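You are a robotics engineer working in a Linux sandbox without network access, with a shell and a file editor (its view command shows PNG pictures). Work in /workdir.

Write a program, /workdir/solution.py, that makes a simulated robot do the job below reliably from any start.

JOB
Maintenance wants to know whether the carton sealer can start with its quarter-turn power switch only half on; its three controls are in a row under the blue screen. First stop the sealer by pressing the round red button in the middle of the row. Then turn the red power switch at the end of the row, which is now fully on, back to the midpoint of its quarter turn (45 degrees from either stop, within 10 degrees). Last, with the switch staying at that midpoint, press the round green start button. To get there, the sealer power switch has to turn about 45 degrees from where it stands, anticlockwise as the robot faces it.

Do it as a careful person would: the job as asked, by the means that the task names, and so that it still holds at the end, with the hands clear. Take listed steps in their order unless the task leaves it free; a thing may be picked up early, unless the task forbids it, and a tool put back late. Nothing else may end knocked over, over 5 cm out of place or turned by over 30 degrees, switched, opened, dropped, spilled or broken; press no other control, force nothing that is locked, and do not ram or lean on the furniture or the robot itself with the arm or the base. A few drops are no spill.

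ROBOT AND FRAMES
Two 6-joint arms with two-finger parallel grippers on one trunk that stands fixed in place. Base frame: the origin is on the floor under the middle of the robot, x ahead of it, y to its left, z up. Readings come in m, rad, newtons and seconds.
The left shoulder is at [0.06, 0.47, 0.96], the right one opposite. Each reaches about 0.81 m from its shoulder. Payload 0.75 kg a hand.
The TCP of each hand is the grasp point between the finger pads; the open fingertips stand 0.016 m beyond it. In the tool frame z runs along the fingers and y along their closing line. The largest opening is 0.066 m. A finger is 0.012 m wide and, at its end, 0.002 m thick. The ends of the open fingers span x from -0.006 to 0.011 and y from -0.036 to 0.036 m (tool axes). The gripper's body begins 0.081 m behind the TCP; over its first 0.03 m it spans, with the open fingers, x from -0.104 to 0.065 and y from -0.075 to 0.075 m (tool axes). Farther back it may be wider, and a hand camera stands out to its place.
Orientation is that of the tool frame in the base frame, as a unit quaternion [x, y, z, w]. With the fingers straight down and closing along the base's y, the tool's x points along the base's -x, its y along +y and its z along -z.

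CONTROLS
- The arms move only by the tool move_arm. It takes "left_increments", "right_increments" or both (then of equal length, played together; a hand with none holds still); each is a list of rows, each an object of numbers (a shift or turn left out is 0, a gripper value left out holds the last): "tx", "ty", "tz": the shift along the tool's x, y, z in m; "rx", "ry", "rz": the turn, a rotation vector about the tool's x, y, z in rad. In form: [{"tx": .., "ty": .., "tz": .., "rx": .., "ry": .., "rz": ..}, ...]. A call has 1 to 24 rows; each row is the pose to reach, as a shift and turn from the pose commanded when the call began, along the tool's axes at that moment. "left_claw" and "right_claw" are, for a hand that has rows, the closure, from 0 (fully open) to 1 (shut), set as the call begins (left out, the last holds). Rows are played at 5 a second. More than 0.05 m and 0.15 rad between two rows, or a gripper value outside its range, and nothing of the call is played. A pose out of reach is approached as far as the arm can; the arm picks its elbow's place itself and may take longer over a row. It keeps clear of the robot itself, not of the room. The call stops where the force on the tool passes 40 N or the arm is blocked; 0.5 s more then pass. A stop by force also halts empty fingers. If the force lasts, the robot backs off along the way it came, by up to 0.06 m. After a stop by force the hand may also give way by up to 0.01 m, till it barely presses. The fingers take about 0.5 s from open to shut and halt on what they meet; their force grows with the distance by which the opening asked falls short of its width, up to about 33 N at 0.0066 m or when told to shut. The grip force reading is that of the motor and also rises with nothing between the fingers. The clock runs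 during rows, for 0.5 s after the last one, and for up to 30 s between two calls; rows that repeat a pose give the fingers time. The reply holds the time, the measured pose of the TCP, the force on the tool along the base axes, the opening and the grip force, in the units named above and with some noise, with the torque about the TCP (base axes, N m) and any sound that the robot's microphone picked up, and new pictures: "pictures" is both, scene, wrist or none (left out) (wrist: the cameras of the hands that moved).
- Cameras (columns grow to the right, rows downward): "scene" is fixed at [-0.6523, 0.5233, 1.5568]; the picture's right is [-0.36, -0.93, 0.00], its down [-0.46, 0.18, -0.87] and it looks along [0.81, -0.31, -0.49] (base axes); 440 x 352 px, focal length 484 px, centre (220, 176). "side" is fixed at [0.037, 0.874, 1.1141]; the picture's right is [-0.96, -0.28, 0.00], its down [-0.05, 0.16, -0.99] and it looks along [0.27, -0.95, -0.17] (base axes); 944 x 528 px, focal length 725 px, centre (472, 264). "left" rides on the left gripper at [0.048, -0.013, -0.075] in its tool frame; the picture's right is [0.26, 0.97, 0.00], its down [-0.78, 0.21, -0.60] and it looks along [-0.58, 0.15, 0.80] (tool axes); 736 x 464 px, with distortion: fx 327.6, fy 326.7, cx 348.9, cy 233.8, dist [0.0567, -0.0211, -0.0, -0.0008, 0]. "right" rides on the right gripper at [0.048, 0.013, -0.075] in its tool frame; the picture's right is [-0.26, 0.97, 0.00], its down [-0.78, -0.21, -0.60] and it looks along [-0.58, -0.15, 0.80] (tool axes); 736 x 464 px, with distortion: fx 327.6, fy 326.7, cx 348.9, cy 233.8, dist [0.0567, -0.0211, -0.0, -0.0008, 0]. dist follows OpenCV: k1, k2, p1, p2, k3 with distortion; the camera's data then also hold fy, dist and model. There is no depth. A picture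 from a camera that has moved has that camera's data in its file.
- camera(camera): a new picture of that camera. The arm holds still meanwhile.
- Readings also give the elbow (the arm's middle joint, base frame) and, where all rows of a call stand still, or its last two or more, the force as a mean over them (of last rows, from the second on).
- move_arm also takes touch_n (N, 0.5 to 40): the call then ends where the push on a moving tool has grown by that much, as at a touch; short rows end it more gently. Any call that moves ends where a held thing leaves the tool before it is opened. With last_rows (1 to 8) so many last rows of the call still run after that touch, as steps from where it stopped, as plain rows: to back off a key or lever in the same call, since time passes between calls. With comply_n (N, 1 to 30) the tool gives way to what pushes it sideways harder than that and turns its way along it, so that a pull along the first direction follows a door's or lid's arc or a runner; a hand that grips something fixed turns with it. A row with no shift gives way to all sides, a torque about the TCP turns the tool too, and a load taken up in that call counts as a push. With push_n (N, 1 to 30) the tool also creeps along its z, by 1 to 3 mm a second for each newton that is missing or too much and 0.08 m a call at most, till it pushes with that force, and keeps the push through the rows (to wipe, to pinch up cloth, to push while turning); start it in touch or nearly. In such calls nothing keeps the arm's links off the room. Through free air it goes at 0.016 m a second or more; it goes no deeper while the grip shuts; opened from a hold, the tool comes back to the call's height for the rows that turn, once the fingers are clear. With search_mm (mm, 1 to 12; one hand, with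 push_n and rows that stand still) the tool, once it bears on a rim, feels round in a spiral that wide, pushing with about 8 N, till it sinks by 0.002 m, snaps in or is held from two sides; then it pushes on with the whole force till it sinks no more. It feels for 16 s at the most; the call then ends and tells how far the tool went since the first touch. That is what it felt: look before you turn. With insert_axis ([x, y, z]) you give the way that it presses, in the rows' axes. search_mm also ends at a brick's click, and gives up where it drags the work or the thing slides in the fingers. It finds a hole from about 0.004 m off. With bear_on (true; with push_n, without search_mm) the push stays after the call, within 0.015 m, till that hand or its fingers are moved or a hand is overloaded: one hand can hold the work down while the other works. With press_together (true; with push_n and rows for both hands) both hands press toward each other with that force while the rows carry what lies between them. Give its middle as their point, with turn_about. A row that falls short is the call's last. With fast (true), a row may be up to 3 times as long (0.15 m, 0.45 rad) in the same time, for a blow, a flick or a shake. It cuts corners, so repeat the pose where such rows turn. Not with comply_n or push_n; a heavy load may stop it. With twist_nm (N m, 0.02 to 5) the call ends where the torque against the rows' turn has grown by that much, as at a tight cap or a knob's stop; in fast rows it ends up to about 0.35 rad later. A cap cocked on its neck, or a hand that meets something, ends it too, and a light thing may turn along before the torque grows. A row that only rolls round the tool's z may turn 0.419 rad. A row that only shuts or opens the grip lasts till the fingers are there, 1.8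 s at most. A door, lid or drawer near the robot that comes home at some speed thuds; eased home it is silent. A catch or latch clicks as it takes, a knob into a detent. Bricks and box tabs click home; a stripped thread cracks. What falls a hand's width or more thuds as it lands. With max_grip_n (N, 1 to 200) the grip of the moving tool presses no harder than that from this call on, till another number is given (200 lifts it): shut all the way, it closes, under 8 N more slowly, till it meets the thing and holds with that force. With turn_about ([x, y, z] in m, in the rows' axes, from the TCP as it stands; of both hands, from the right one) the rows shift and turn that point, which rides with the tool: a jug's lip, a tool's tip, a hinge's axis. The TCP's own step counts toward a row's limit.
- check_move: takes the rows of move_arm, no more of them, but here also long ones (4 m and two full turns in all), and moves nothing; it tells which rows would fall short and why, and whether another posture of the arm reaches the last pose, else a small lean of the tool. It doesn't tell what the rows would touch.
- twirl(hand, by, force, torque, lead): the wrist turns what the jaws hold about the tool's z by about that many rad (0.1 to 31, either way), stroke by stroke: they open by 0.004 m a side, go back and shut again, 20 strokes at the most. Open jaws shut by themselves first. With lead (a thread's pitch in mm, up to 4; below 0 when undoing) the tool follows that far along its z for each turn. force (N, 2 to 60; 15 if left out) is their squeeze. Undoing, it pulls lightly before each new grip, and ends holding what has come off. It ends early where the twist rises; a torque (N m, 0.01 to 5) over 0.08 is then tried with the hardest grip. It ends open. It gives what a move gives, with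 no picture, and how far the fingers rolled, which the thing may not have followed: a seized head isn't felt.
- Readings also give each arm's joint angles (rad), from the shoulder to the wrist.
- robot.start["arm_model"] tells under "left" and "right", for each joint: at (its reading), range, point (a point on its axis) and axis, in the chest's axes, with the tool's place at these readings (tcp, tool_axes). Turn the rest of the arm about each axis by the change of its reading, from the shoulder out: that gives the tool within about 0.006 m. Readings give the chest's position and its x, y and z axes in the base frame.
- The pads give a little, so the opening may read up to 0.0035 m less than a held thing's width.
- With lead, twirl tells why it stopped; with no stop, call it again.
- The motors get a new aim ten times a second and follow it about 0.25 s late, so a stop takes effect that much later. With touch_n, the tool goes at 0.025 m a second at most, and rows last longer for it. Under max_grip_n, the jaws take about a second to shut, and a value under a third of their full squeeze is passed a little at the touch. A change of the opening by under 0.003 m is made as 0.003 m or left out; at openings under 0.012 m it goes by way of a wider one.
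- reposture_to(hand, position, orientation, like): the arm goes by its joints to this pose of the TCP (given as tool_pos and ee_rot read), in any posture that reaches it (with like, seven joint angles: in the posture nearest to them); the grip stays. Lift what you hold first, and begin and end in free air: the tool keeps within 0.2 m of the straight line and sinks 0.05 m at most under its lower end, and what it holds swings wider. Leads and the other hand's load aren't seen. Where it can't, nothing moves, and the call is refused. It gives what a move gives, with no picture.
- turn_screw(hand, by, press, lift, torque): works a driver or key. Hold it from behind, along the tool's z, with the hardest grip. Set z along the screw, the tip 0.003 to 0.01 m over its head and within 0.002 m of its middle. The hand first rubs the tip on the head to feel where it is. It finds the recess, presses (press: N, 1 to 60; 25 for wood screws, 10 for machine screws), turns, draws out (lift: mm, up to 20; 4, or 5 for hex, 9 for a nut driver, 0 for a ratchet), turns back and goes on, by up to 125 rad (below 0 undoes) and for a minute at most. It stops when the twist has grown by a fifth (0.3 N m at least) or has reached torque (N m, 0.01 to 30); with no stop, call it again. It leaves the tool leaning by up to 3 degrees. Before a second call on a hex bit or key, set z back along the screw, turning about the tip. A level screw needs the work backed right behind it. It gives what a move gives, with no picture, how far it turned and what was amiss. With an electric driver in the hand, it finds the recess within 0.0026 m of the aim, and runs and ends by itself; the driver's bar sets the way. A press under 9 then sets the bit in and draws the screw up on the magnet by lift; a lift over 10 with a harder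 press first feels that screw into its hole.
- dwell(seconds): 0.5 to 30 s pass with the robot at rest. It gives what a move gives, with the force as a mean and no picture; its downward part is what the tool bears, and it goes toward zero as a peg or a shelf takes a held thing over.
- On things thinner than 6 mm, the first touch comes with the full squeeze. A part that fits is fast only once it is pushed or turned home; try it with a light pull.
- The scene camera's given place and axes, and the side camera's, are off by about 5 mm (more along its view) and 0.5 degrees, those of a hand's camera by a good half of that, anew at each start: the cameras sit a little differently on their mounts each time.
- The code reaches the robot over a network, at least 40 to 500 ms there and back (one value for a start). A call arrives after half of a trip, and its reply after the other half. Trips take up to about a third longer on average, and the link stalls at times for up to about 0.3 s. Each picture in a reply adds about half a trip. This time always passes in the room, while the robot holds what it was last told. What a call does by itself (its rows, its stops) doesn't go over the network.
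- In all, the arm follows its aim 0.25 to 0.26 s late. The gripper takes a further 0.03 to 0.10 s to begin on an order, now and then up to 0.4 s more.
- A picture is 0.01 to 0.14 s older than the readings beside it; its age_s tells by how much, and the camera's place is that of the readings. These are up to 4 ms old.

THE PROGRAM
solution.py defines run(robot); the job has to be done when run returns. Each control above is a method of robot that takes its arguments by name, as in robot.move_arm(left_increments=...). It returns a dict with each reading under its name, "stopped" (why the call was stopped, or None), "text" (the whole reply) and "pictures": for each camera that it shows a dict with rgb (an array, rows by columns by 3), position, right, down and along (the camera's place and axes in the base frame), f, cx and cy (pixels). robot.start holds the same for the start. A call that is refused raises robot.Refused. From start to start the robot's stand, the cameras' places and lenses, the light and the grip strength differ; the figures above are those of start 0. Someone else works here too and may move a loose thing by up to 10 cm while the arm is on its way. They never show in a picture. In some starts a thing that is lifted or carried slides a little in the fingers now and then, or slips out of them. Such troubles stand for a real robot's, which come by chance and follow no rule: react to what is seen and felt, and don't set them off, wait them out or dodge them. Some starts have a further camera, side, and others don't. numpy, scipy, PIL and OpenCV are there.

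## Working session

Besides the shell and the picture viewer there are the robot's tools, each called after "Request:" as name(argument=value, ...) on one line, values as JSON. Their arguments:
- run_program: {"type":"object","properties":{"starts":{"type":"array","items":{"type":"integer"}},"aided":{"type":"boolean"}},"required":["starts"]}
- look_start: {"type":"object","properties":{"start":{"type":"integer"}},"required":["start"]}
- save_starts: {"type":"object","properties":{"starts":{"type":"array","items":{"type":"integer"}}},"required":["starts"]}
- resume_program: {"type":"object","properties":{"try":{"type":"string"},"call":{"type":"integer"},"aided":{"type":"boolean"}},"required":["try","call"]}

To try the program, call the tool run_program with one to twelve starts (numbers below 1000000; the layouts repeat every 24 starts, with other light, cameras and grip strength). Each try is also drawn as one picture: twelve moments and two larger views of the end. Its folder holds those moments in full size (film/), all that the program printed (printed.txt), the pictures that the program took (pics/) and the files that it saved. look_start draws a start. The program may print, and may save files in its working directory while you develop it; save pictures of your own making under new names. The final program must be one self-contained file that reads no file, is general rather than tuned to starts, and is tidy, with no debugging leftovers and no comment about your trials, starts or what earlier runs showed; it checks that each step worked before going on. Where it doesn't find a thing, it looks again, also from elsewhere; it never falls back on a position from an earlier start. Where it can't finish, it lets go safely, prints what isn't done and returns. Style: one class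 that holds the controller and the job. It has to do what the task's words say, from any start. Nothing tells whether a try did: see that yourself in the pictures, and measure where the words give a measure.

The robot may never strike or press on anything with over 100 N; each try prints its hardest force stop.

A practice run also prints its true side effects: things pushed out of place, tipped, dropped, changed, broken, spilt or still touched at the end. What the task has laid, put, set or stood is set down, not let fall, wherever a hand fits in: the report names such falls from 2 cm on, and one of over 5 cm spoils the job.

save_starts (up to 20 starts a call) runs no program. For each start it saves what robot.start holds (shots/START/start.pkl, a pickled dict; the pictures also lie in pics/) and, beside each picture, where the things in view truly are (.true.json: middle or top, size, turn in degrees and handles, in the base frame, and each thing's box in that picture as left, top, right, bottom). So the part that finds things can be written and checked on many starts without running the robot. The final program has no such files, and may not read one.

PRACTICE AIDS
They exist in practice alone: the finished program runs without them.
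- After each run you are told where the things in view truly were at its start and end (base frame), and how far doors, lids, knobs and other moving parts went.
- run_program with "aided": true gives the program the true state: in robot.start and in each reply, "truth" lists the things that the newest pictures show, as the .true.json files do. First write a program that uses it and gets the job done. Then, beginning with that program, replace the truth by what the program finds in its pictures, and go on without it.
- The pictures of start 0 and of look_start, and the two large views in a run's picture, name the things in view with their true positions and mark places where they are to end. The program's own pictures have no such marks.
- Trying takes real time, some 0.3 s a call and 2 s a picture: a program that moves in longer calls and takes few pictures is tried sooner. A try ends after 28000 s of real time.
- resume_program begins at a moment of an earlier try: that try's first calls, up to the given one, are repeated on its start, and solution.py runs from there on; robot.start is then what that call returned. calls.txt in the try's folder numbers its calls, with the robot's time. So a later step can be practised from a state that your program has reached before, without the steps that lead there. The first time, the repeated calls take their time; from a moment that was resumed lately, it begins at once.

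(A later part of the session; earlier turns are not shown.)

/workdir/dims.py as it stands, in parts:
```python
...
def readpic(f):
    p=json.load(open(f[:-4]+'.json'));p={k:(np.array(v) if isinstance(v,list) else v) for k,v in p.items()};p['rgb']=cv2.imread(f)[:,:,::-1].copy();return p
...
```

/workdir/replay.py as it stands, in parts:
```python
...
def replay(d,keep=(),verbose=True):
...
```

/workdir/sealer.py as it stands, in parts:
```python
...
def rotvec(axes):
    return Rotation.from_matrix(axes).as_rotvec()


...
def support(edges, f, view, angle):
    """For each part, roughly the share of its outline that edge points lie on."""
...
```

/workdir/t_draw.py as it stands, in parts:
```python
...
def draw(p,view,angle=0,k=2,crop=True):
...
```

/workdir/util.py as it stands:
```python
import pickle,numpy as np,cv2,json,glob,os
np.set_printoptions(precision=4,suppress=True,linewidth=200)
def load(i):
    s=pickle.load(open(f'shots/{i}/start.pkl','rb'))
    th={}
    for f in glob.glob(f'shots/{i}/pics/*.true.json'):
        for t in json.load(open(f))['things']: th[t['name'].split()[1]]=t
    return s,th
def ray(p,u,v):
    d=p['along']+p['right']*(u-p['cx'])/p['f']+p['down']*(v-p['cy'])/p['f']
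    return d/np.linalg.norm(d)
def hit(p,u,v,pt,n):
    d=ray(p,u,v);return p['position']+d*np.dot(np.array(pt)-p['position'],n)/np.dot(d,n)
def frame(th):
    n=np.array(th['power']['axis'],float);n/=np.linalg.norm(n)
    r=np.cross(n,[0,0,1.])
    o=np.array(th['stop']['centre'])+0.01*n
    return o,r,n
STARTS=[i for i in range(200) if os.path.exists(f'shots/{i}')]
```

```bash
cd /workdir && sed -n 305,580p sealer.py
```

```text
            pixels = pixels[np.all((pixels >= 0) & (pixels < masks["blue"].shape[::-1]), axis=1)]
            guesses.append((np.count_nonzero(masks["blue"][pixels[:, 1], pixels[:, 0]]), panel))

    edges, found = mask_edges(picture, masks), []
    for blue, panel in sorted(guesses, key=lambda guess: -guess[0])[:6]:
        if blue < 3:
            break
        view = fit_panel(edges, f, inv(camera) @ panel, 0, (0.05,) * 3 + (0.01, 0.2, 0.01),
                         (12, 12, 8, 8, 5, 5, 3, 3, 2))
        seen = support(edges, f, view, 0)
        controls = sorted(seen[name] for name in PLACE)
        if controls[1] > 0.4 and seen["screen"] > (0.05 if controls[0] > 0.4 else 0.2):
            panel = camera @ view
            found.append((sum(controls) + 3 * seen["screen"], upright(panel[:3, 3], panel[:3, 2])))
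    return max(found, key=lambda entry: entry[0], default=None)


def find_fingertips(picture, mount):
    """Correct the hand camera's pose in the tool frame by where it sees the open fingertips."""
    brightness = np.log(cv2.GaussianBlur(picture["rgb"].max(2).astype(np.float32), (0, 0), 0.8) + 10)
    reach, tips, seen = 35, [], []
    window = (2 * reach + 1,) * 2
    for side in (-1, 1):
        outline = TIP_OUTLINE * [1, side, 1]
        pixels = to_pixels(picture, moved(inv(mount), outline))
        contrast = []
        for a, b, count in zip(pixels, pixels[1:], (12, 14, 3, 16)):
            outward = 1.2 * side * unit(np.array([b[1] - a[1], a[0] - b[0]]))
            for point in np.linspace(a, b, count, endpoint=False):
                outer, inner = (cv2.getRectSubPix(brightness, window, tuple(point + way * outward))
                                for way in (1, -1))
                contrast.append(np.tanh((outer - inner) / 0.5))
        score = np.mean(contrast, axis=0)
        if score.max() < 0.3:
            return None
        row, column = np.unravel_index(score.argmax(), score.shape)
        tips.append(outline[2])
        seen.append(pixels[2] + (column - reach, row - reach))

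    def misfit(shift):
        return (to_pixels(picture, moved(inv(pose(shift) @ mount), np.array(tips))) - seen).ravel()

    best = least_squares(lambda shift: np.r_[misfit(shift), shift / 0.004], np.zeros(3), x_scale=0.01).x
    return pose(best) @ mount if abs(misfit(best)).max() < 3 and norm(best) < 0.014 else None


class SealerJob:
    """The controller of both arms, and the job."""

    def __init__(self, robot):
        self.robot = robot
        self.state = robot.start
        self.arms = {hand: self.read_arm(hand) for hand in HANDS}
        self.random = np.random.default_rng(0)
        self.panel = None               # its pose in the base frame
        self.hand = None                # the working hand
        self.work = {}                  # for each control, the tool's pose on it in the panel's frame
        self.wrist = None               # the sign of the wrist's bend in those poses
        self.given_mount = None         # the hand camera in the tool frame, as told
        self.mount = None               # and as checked on the fingertips
        self.offset = np.zeros(3)       # from the tool's place as read to its true place
        self.skew = np.eye(3)           # likewise for its axes
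        self.angle = 0.0                # of the switch, as last seen
        self.goal = None                # the switch's angle at the midpoint
        self.aim = None                 # the working arm's joint angles as commanded
        self.lead = None                # how far ahead of a joint they are as it turns down, and up
        self.near_panel = False
        self.clicks = 0                 # heard so far

    # Arm model

    def read_arm(self, hand):
        model = self.robot.start["arm_model"][hand]
        points = np.array(model["point"])
        sense = np.ones(6)
        sense[[0, 3, 5]] = np.sign(model["axis"][0][2])
        q = np.array(model["at"])[JOINTS] * sense
        return {"shoulder": points[1] + self.robot.start["chest position"], "sense": sense,
                "upper": (turn(Z, q[0]) @ turn(Y, q[1])).T @ (points[3] - points[1]),
                "fore": norm(points[5] - points[3]), "hand": norm(model["tcp"] - points[5]),
                "range": np.array(model["range"])[JOINTS]}

    def joints(self, hand):
        return np.array(self.state[hand + "_joint angles"])[JOINTS]

    def forward(self, hand, q):
        """TCP, tool axes, wrist and elbow for rows of joint angles."""
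        arm = self.arms[hand]
        q = np.atleast_2d(q) * arm["sense"]
        upper = turn(Z, q[:, 0]) @ turn(Y, q[:, 1])
        fore = upper @ turn(Y, q[:, 2])
        axes = fore @ turn(Z, q[:, 3]) @ turn(Y, q[:, 4]) @ turn(Z, q[:, 5])
        elbow = arm["shoulder"] + upper @ arm["upper"]
        wrist = elbow + fore[:, :, 2] * arm["fore"]
        return wrist + axes[:, :, 2] * arm["hand"], axes, wrist, elbow

    def inverse(self, hand, poses, bend):
        """Joint angles, elbow up and the wrist bent to this side, for a stack of poses, or None."""
        arm = self.arms[hand]
        wrist = poses[:, :3, 3] - poses[:, :3, 2] * arm["hand"] - arm["shoulder"]
        span, upper, fore = norm(wrist, axis=1), norm(arm["upper"]), arm["fore"]
        if span.max() >= upper + fore or span.min() <= abs(upper - fore):
            return None
        crook = np.arctan2(arm["upper"][0], arm["upper"][2])
        waist = np.arctan2(wrist[:, 1], wrist[:, 0])
        shoulder = (np.arccos(wrist[:, 2] / span) - crook
                    - np.arccos((upper ** 2 + span ** 2 - fore ** 2) / (2 * upper * span)))
        elbow = np.pi + crook - np.arccos((upper ** 2 + fore ** 2 - span ** 2) / (2 * upper * fore))
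        rest = (turn(Z, waist) @ turn(Y, shoulder + elbow)).transpose(0, 2, 1) @ poses[:, :3, :3]
        return arm["sense"] * np.c_[waist, shoulder, elbow,
                                    np.arctan2(bend * rest[:, 1, 2], bend * rest[:, 0, 2]),
                                    bend * np.arccos(np.clip(rest[:, 2, 2], -1, 1)),
                                    np.arctan2(bend * rest[:, 2, 1], -bend * rest[:, 2, 0])]

    def balls(self, hand, q):
        """Centres and radii of balls that cover the hand, the forearm and the upper arm."""
        tcp, axes, wrist, elbow = self.forward(hand, q)
        shoulder = self.arms[hand]["shoulder"]
        links = [wrist + share * (elbow - wrist) for share in (0.2, 0.4, 0.6, 0.8)]
        links += [elbow] + [elbow + share * (shoulder - elbow) for share in (0.35, 0.65)]
        on_hand = tcp[:, None] + np.einsum("nij,kj->nki", axes, HAND_BALLS[:, :3])
        radii = np.r_[HAND_BALLS[:, 3], [0.034] * 4, 0.07, 0.045, 0.035]
        return np.concatenate([on_hand, np.stack(links, 1)], 1), radii

    def joint_room(self, hand, q):
        limits = self.arms[hand]["range"]
        return np.minimum(q - limits[:, 0], limits[:, 1] - q).min(-1)

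    def clearance(self, hand, q, touching=False):
        """For rows of joint angles, the room left to the panel and to the arm's own stand.

        With `touching`, the fingers are meant to be on a control and don't count.
        """
        centres, radii = self.balls(hand, q)
        local = moved(inv(self.panel), centres + (self.offset if hand == self.hand else 0))
        to_panel = np.minimum(box_distance(local, HOUSING), box_distance(local, CONTROL_ROW)) - radii
        to_stand = np.minimum(box_distance(centres, DECK), box_distance(centres, MAST)) - radii
        count, shoulder = len(HAND_BALLS), self.arms[hand]["shoulder"]
        own = [(shoulder, 0.045), (shoulder - 0.085 * Z, 0.068),
               (centres[:, -2:-1], radii[-2]), (centres[:, -1:], radii[-1])]
        to_self = [norm(centres[:, :count] - centre, axis=2) - radii[:count] - size for centre, size in own]
        first = len(FINGER_BALLS) if touching else 0
        return np.min([to_panel[:, first:].min(1), to_stand.min(1), np.min(to_self, axis=(0, 2))], axis=0)

    def distance_to(self, hand, q, other, other_q):
        """For rows of joint angles, the room left to the other arm in any of its postures."""
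        centres, radii = self.balls(hand, q)
        theirs, sizes = self.balls(other, other_q)
        theirs, sizes = theirs.reshape(-1, 3), np.tile(sizes, len(theirs))
        nearest = np.full(len(centres), np.inf)
        for centre, size in zip(theirs, sizes):
            nearest = np.minimum(nearest, (norm(centres - centre, axis=2) - radii - size).min(1))
        return nearest

    def depth_behind(self, hand, q):
        """How far the arm reaches behind the plane of the panel's face, where the machine is."""
        centres, radii = self.balls(hand, q)
        return np.maximum(radii - moved(inv(self.panel), centres)[:, :, 2], 0).max(1)

    # Planning

    @staticmethod
    def other(hand):
        return HANDS[1 - HANDS.index(hand)]

    @staticmethod
    def tool_on(control, pitch, yaw):
        """The tool on a control, in the panel's frame, with level jaws and its camera below."""
        axes = turn(Y, yaw) @ turn(X, -pitch) @ np.stack([-Y, -X, -Z], 1)
        point, height = (PAD, GRIP_HEIGHT) if control == "switch" else (TIP, BUTTON_TOP)
        return pose(np.array([PLACE[control], 0, height]) - axes @ point, axes)

    @staticmethod
    def stroke(control, tool):
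        """The poses that the tool goes through at a control, in the panel's frame."""
        back = pose(-Z * STANDOFF)
        if control != "switch":
            return np.array([tool @ back, tool, pose(-0.005 * Z) @ tool])
        turned = [about_switch(share * HALF_TURN) @ tool for share in (0, 0.5, 1.1)]
        return np.array([tool @ back, *turned, turned[-1] @ back])

    def best_tilt(self, hand, bend, control):
        """The roomiest, squarest way to hold the tool at a control, as (merit, pose), or None."""
        options = []
        yaws = (0,) if control == "switch" else range(-30, 31, 10)
        for pitch, yaw in itertools.product(range(10, 36, 5), yaws):
            tool = self.tool_on(control, np.radians(pitch), np.radians(yaw))
            q = self.inverse(hand, self.panel @ self.stroke(control, tool), bend)
            if q is None or abs(np.diff(q, axis=0)).max() > 1.5:
                continue
            room = self.clearance(hand, q, touching=True).min()
            play = min(self.joint_room(hand, q).min(), abs(q[:, 4]).min() - 0.15)
            if room > 0.005 and play > 0.08:
                tilt = 0.03 * abs(pitch - 20) + 0.015 * abs(yaw)
                options.append((60 * min(room, 0.025) + 6 * min(play, 0.25) - tilt, tool))
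        return max(options, key=lambda option: option[0], default=None)

    def plan_work(self):
        """Choose the hand, its wrist's side and its tilt at each control."""
        plans = []
        for hand, bend in itertools.product(HANDS, (-1, 1)):
            tilts = {control: self.best_tilt(hand, bend, control) for control in PLACE}
            if all(tilts.values()):
                reach = norm(self.panel[:3, 3] - self.arms[hand]["shoulder"])
                merit = sum(tilt[0] for tilt in tilts.values()) - 10 * reach - 0.2 * bend
                plans.append((merit, hand, bend, {control: tilt[1] for control, tilt in tilts.items()}))
        if not plans:
            raise Failed("neither hand reaches all three controls")
        _, self.hand, self.wrist, self.work = max(plans, key=lambda plan: plan[0])

    def route(self, hand, goal):
        """Joint angles from the present posture to `goal`, by two waypoints that keep the arm clear."""
        start, other = self.joints(hand), self.other(hand)
        shares = (np.arange(10)[:, None] + 1) / 10

        def sample(waypoints):
            ends = np.concatenate([np.broadcast_to(start, (len(waypoints), 1, 6)), waypoints,
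                                   np.broadcast_to(goal, (len(waypoints), 1, 6))], 1)
            legs = np.diff(ends, axis=1)
            q = (ends[:, :-1, None] + shares * legs[:, :, None]).reshape(-1, 6)
            return q, np.repeat(norm(legs * (1.5, 1.5, 1.2, 0.6, 0.8, 0.5), axis=2), len(shares), axis=1)

        def room(q):
            return np.minimum(self.clearance(hand, q), self.distance_to(hand, q, other, self.joints(other)))

        at_start, at_goal = room(np.array([start, goal]))
        least = min(at_start, at_goal, 0.02) - 0.003

        def cost(waypoints):
            q, lengths = sample(waypoints)
            spare = room(q)
            tight = (np.maximum(1 - spare / 0.06, 0) ** 2 * 8 + self.depth_behind(hand, q) * 30)
            barred = np.maximum(least - spare, 0) * 2000 + np.maximum(0.03 - self.joint_room(hand, q), 0) * 200
            return (lengths * (1 + tight.reshape(lengths.shape)) + barred.reshape(lengths.shape)).mean(1)

        straight = start + np.array([[1 / 3], [2 / 3]]) * (goal - start)
        for boldness in (0.25, 0.5, 0.8):
            best, spread = straight, np.full((2, 6), boldness * min(1, abs(goal - start).max()))
            centre = best
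            for _ in range(14):
                tries = np.concatenate([[best], centre + spread * self.random.normal(size=(70, 2, 6))])
                elite = tries[np.argsort(cost(tries))[:10]]
                best, centre, spread = elite[0], elite.mean(0), 0.5 * spread + 0.5 * elite.std(0)
            direct = cost(straight[None])[0] < 1.1 * cost(best[None])[0]
            q = sample((straight if direct else best)[None])[0]
            if room(q).min() >= least - 0.002 and self.joint_room(hand, q).min() > 0:
                return np.array([start, goal] if direct else [start, *best, goal])
        raise Failed(f"no clear way for the {hand} arm")

    # Moving

    def tool_read(self, hand):
        return pose(self.state[hand + "_tool_pos"], Rotation.from_quat(self.state[hand + "_ee_rot"]).as_matrix())

    def tool_now(self):
        """The working tool's true pose in the panel's frame."""
        read = self.tool_read(self.hand)
        return inv(self.panel) @ pose(read[:3, 3] + self.offset, self.skew @ read[:3, :3])

    def as_read(self, tool):
        """What the readings will be with the working tool truly at this pose in the panel's frame."""
        true = self.panel @ tool
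        return pose(true[:3, 3] - self.offset, self.skew.T @ true[:3, :3])

    def swing(self, hand, goal):
        """Go by the joints to a posture, in short legs along a clear route."""
        for _ in range(3):
            waypoints = self.route(hand, goal)
            try:
                for a, b in zip(waypoints, waypoints[1:]):
                    for q in np.linspace(a, b, int(abs(b - a).max() / 0.6) + 2)[1:]:
                        tcp, axes, _, _ = self.forward(hand, q)
                        self.state = self.robot.reposture_to(
                            hand=hand, position=tcp[0].tolist(), like=np.insert(q, 2, 0).tolist(),
                            orientation=Rotation.from_matrix(axes[0]).as_quat().tolist())
                        if self.state["stopped"]:
```

```bash
cd /workdir && cat t_draw.py t_look.py dims.py | head -90; python3 replay.py 009_start4:70:69 2>&1 | tail -30
```

```text
from util import load,frame
import sealer as S,numpy as np,cv2,sys
from numpy.linalg import inv
def draw(p,view,angle=0,k=2,crop=True):
    im=cv2.resize(p['rgb'][:,:,::-1],None,fx=k,fy=k,interpolation=cv2.INTER_CUBIC).copy()
    allp=[]
    if view is not None:
      for n,sol in S.panel_parts(angle).items():
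        for s in sol:
            px=S.to_pixels(p,S.moved(view,s));allp.append(px)
            h=cv2.convexHull(((px+.5)*k-.5).astype(np.float32))
            cv2.polylines(im,[np.round(h*16).astype(np.int32)],True,(0,255,255),1,cv2.LINE_AA,4)
    return im
if __name__=='__main__':
    ims=[]
    for a in sys.argv[1:]:
        i,c=a.split(':');s,th=load(int(i));p=s['pictures'][c];o,r,n=frame(th)
        e=S.find_panel(p);cam=S.camera_pose(p)
        im=draw(p,None if e is None else inv(cam)@e[1],k=3)
        m=S.colour_masks(p);mm=np.stack([m['blue'],m['green'],m['red']],2)*255;mm=cv2.resize(mm,None,fx=3,fy=3,interpolation=0)
        u,v=S.to_pixels(p,S.moved(inv(cam),o[None]+[0,0,.1]))[0]*3
        w=300 if c=='scene' else 700
        f=lambda im:cv2.resize(cv2.getRectSubPix(im,(2*w,2*w),(u,v)),(450,450))
        ims.append(np.vstack([f(im),f(mm)]))
    cv2.imwrite('z.png',np.hstack(ims))
import sys,glob,cv2,numpy as np,sealer as S
from dims import readpic
def show(p,depth=1.):
    im=p['rgb'][:,:,::-1].copy();m=S.colour_masks(p,depth)
    for k,c in (('red',(0,255,255)),('green',(255,0,255)),('blue',(0,255,0))):
        cs,_=cv2.findContours(m[k],cv2.RETR_LIST,cv2.CHAIN_APPROX_NONE);cv2.drawContours(im,cs,-1,c,1)
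    return im
if __name__=='__main__':
    ims=[]
    for a in sys.argv[1:]:
        d,k=a.split(':');f=glob.glob(f'runs/{d}/pics/{int(k):03d}_*.png')[0];im=cv2.resize(show(readpic(f)),(660,416),interpolation=cv2.INTER_AREA);cv2.putText(im,a,(5,20),0,.6,(0,255,255),2);ims.append(im)
    while len(ims)%3: ims.append(ims[0]*0)
    cv2.imwrite('z.png',np.vstack([np.hstack(ims[i:i+3]) for i in range(0,len(ims),3)]))
from util import *
from kin import *
from scipy.optimize import least_squares
def readpic(f):
    p=json.load(open(f[:-4]+'.json'));p={k:(np.array(v) if isinstance(v,list) else v) for k,v in p.items()};p['rgb']=cv2.imread(f)[:,:,::-1].copy();return p
def flat(p,px):
    if not len(px): return np.zeros((0,2))
    K=np.array([[p['f'],0,p['cx']],[0,p.get('fy',p['f']),p['cy']],[0,0,1]])
    return cv2.undistortPoints(px.reshape(-1,1,2).astype(float),K,np.asarray(p.get('dist',np.zeros(5)),float))[:,0]*p['f']
def proj(p,X):
    d=(X-p['position'])@np.stack([p['right'],p['down'],p['along']],1);return d[...,:2]/d[...,2:]*p['f']
def gap(pts,corners):
    h=corners[cv2.convexHull(corners.astype(np.float32),returnPoints=False)[:,0]]
    e=unit(np.roll(h,-1,0)-h);nn=np.stack([e[:,1],-e[:,0]],1)
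    return (pts@nn.T-(nn*h).sum(1)).max(1)
def cyl(u,r,h0,h1):
    a=np.linspace(0,2*np.pi,24,endpoint=False);return np.array([[u+r*np.cos(t),r*np.sin(t),h] for t in a for h in (h0,h1)])
def box(u0,u1,v0,v1,*hs): return np.array([[u,v,h] for u in (u0,u1) for v in (v0,v1) for h in hs])
def edges(m):
    m=m.astype(np.int8)
    y,x=np.nonzero(np.diff(m,axis=1));a=np.stack([x+.5,y],1)
    y,x=np.nonzero(np.diff(m,axis=0));return np.vstack([a,np.stack([x,y+.5],1)])
def masks(p):
    im=cv2.GaussianBlur(p['rgb'].astype(np.float32),(0,0),.7);R,G,B=im.transpose(2,0,1)
    red=((R-G)/(R+G+1)>.17)&(R>60)&(B>G-.12*R)
    green=((G-R)/(R+G+1)>.06)&(G>100)&(G>B)
    bl=(B-R>.1*(B+R))&(B>G+10)&(B>120);blue=bl&(B>.75*np.median(B[bl]))
    k=np.ones((3,3),np.uint8)
    return [cv2.morphologyEx(m.astype(np.uint8),cv2.MORPH_OPEN,k) for m in (red,green,blue)]
if __name__=='__main__':
    fs=[f'runs/003_start0/pics/{k}_left.png' for k in ('008','011','015')]+[f'runs/005_start0/pics/{k}_left.png' for k in ('012','014','015','017','018','026','027','029')]
    data=[]
    for f in fs:
        if not os.path.exists(f): continue
        p=readpic(f);data.append((p,[flat(p,edges(m))[::3] for m in masks(p)],np.array([.369,.265,.885]),np.array([[0,-1,0],[0,0,1],[-1,0,0.]]).T))
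    for i in (0,2,11,18,23,14,16,8,5,7,9,13,17,20,21):
        s,th=load(i);o,r,n=frame(th);p=s['pictures']['side'];data.append((p,[flat(p,edges(m))[::3] for m in masks(p)],o,np.stack([r,UP,-n],1)))
    names='rstop rstart rdisk hdisk bl bt u0 u1 v0 v1 hs ms me mt hb'.split()
    d0=np.array([.018,.016,.02,.008,.02,.005,-.174,.131,.092,.262,.01,.003,.018,.0015,.005])
    def res(d,x,D):
        p,(er,eg,eb),o,A=D;A=Rot.from_rotvec(x[3:]).as_matrix()@A;o=o+x[:3]
        P=lambda X:proj(p,o+X@A.T)
        a=np.minimum(gap(er,P(cyl(0,d[0],d[14],.016))),np.minimum(gap(er,P(cyl(.107,d[2],0,d[3]))),gap(er,P(box(.107-d[4],.107+d[4],-d[5],d[5],d[3],.028)))))
        m=gap(er,P(box(.107+d[11],.107+d[12],-d[13],d[13],.028)))
        a=np.where(np.abs(m)<np.abs(a),m,a) if p['f']<400 else a
        return np.r_[a,gap(eg,P(cyl(-.103,d[1],d[14],.016))),gap(eb,P(box(*d[6:10],d[10])))]
    xs=[]
    for D in data:
        x=np.zeros(6)
        for sc in (20,8,3,1.5):
            x=least_squares(lambda x:np.r_[res(d0,x,D),x[:3]/.01,x[3:]/.04],x,loss='cauchy',f_scale=sc,x_scale=.01).x
        xs.append(x)
009_start4
13   tip [ 1.5 15.7 76.4] off [12.   0.7 -9. ] skew [-1.2  3.5  0.1] ang 0.1 0.75 1.00 1.00 0.23 1.00 0.28s
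15   tip [-4.9 16.3 64.9] off [12.7  1.2 -9.6] skew [-1.2  3.4  0.3] ang 0.1 0.87 1.00 1.00 0.23 0.00 0.12s
18   tip [ 1.5 18.7 66.7] off [12.6  1.4 -9.4] skew [-1.1  3.6  0.3] ang 0.1 0.89 1.00 1.00 0.25 0.00 0.12s
20 N tip [ 2.4  3.4 29.4] off [13.8  2.7 -9.4] skew [-0.8  3.4  0.4] ang 0.1 0.52 1.00 0.70 0.24 0.00 0.11s
23 N tip [-1.2 -1.5 31.1] off [12.9  3.1 -9.4] skew [-0.6  3.7  0.4] ang 0.1 0.00 1.00 0.48 0.24 0.00 0.11s
41   tip [107.6  13.3  63.6] off [13.1 -0.6 -9.1] skew [-1.5  3.7  0. ] ang 0.1 0.69 1.00 1.00 0.54 1.00 0.12s
44   tip [107.9  14.3  62. ] off [13.1 -0.8 -9. ] skew [-1.5  3.7 -0. ] ang -0.1 0.56 1.00 1.00 0.50 1.00 0.12s
45   tip [108.1  14.4  62. ] off [13.1 -0.8 -9. ] skew [-1.5  3.7  0. ] ang 0.0 0.52 1.00 1.00 0.49 1.00 0.12s
47 N tip [108.4   8.3  35.5] off [13.5 -0.9 -9.1] skew [-1.6  3.8  0.6] ang 0.2 0.00 1.00 1.00 0.52 1.00 0.12s
49 N tip [107.7  -2.9  11. ] off [13.1 -0.1 -9.4] skew [-1.6  3.6  0.7] ang -0.0 0.00 0.57 0.93 0.24 1.00 0.12s
52 N tip [107.1  -3.8  10.8] off [13.3 -0.  -9.6] skew [-1.6  3.5  0.6] ang 0.2 0.00 0.71 0.79 0.23 1.00 0.12s
54 N tip [108.3  -3.7  10.5] off [13.5  0.9 -9.8] skew [-2.2  3.5  0.8] ang 15.3 0.00 0.17 0.82 0.12 1.00 0.12s
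57 N tip [109.4  -3.4  10.4] off [13.8  2.1 -9.9] skew [-2.2  3.4  1.3] ang 32.5 0.00 0.17 0.94 0.06 1.00 0.12s
59 N tip [110.2  -2.8  10.2] off [14.9  3.2 -9.9] skew [-2.3  3.4  1.7] ang 46.6 0.00 0.00 0.89 0.02 1.00 0.12s
64   tip [99.9  0.4 64. ] off [13.   3.4 -8.5] skew [-0.   5.1  0.6] ang 44.1 0.43 0.93 1.00 0.44 1.00 0.12s
70   tip [-102.    31.3   62.9] off [13.   3.4 -8.5] skew [-0.   5.1  0.6] ang 44.1 NONE 0.45s
72   tip [-104.3   32.3   63. ] off [13.   3.4 -8.5] skew [-0.   5.1  0.6] ang 44.1 NONE 0.45s
75   tip [-104.3   32.4   63. ] off [13.   3.4 -8.5] skew [-0.   5.1  0.6] ang 44.1 NONE 0.44s
77   tip [-104.3   32.4   63. ] off [13.   3.4 -8.5] skew [-0.   5.1  0.6] ang 44.1 NONE 0.45s
```

View /workdir/z.png

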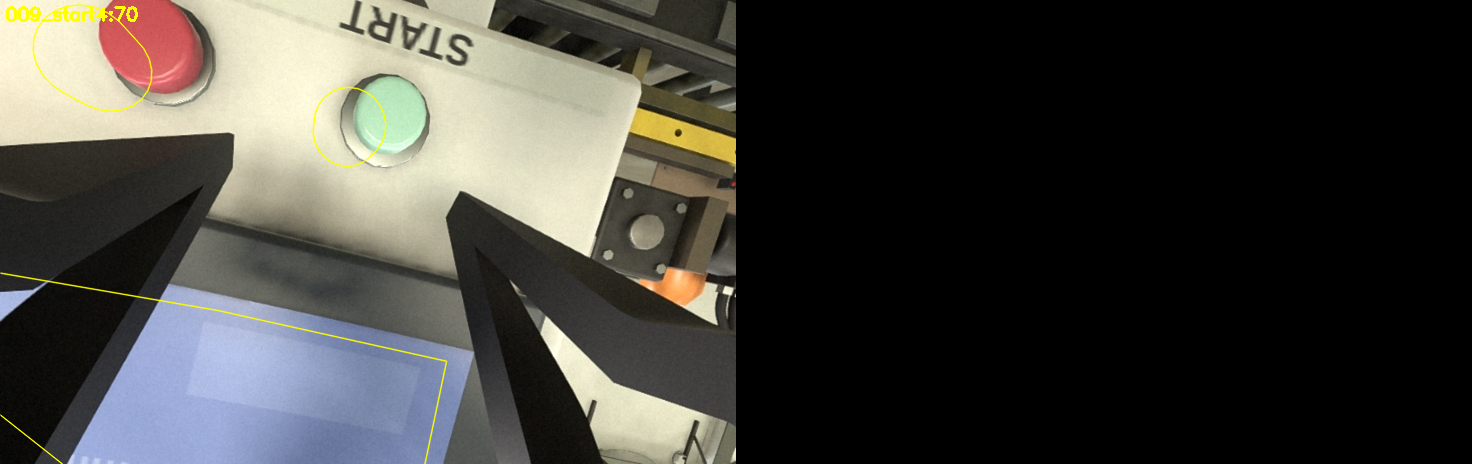

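```bash
cd /workdir && cat > z.py <<'E'
import sealer as S,numpy as np,replay,cv2
from t_draw import draw
from numpy.linalg import inv
orig=S.fit_panel;rec=[]
def fp(edges,f,view,angle,spread,gates):
    v=orig(edges,f,view,angle,spread,gates);rec.append((edges,f,view,angle,spread,gates,v));return v
S.fit_panel=fp
replay.replay('009_start4',verbose=False)
from dims import readpic
p=readpic('runs/009_start4/pics/077_left.png')
ims=[]
for edges,f,view,angle,spread,gates,v in rec[-8:]:
    d=inv(view)@v
    print(gates,d[:3,3]*1000,np.degrees(S.rotvec(d[:3,:3])),{k:round(x,2) for k,x in S.support(edges,f,v,angle).items()})
edges,f,view,angle,spread,gates,v=rec[-6]
for n in (1,3,6,11):
    v=orig(edges,f,view,angle,spread,gates[:n]);im=draw(p,v,angle,k=1);ims.append(im)
cv2.imwrite('z.png',np.vstack([np.hstack(ims[:2]),np.hstack(ims[2:])]))
E
python3 z.py
```

```text
(20, 20, 10, 10, 5) [-2.9  0.1 -2.4] [-1.6  1.3  3. ] {'start': np.float64(0.05), 'stop': np.float64(0.06), 'switch': np.float64(0.0), 'screen': np.float64(0.12)}
(5, 3, 3, 2, 2) [-0.7  0.   1. ] [-2.   0.6  0.1] {'start': np.float64(0.05), 'stop': np.float64(0.05), 'switch': np.float64(0.0), 'screen': np.float64(0.12)}
(90, 90, 90, 60, 40, 40, 20, 20, 10, 10, 5) [4.3 7.9 2.6] [-1.3  5.   2.7] {'start': np.float64(0.05), 'stop': np.float64(0.05), 'switch': np.float64(0.0), 'screen': np.float64(0.05)}
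(5, 3, 3, 2, 2) [-0.6 -0.1  1.1] [-1.5  2.1 -1. ] {'start': np.float64(0.05), 'stop': np.float64(0.05), 'switch': np.float64(0.0), 'screen': np.float64(0.07)}
(20, 20, 10, 10, 5) [-3.7 -0.  -1.6] [-2.1  1.1  2.9] {'start': np.float64(0.05), 'stop': np.float64(0.05), 'switch': np.float64(0.0), 'screen': np.float64(0.12)}
(5, 3, 3, 2, 2) [-1.2  0.2  1.5] [-2.6  0.6  0.1] {'start': np.float64(0.06), 'stop': np.float64(0.05), 'switch': np.float64(0.0), 'screen': np.float64(0.13)}
(90, 90, 90, 60, 40, 40, 20, 20, 10, 10, 5) [ 0.4  9.5 11.1] [-3.4  3.4  0.5] {'start': np.float64(0.04), 'stop': np.float64(0.04), 'switch': np.float64(0.0), 'screen': np.float64(0.1)}
(5, 3, 3, 2, 2) [-1.3  0.1  2. ] [-3.9  1.   0.1] {'start': np.float64(0.03), 'stop': np.float64(0.05), 'switch': np.float64(0.0), 'screen': np.float64(0.13)}
```

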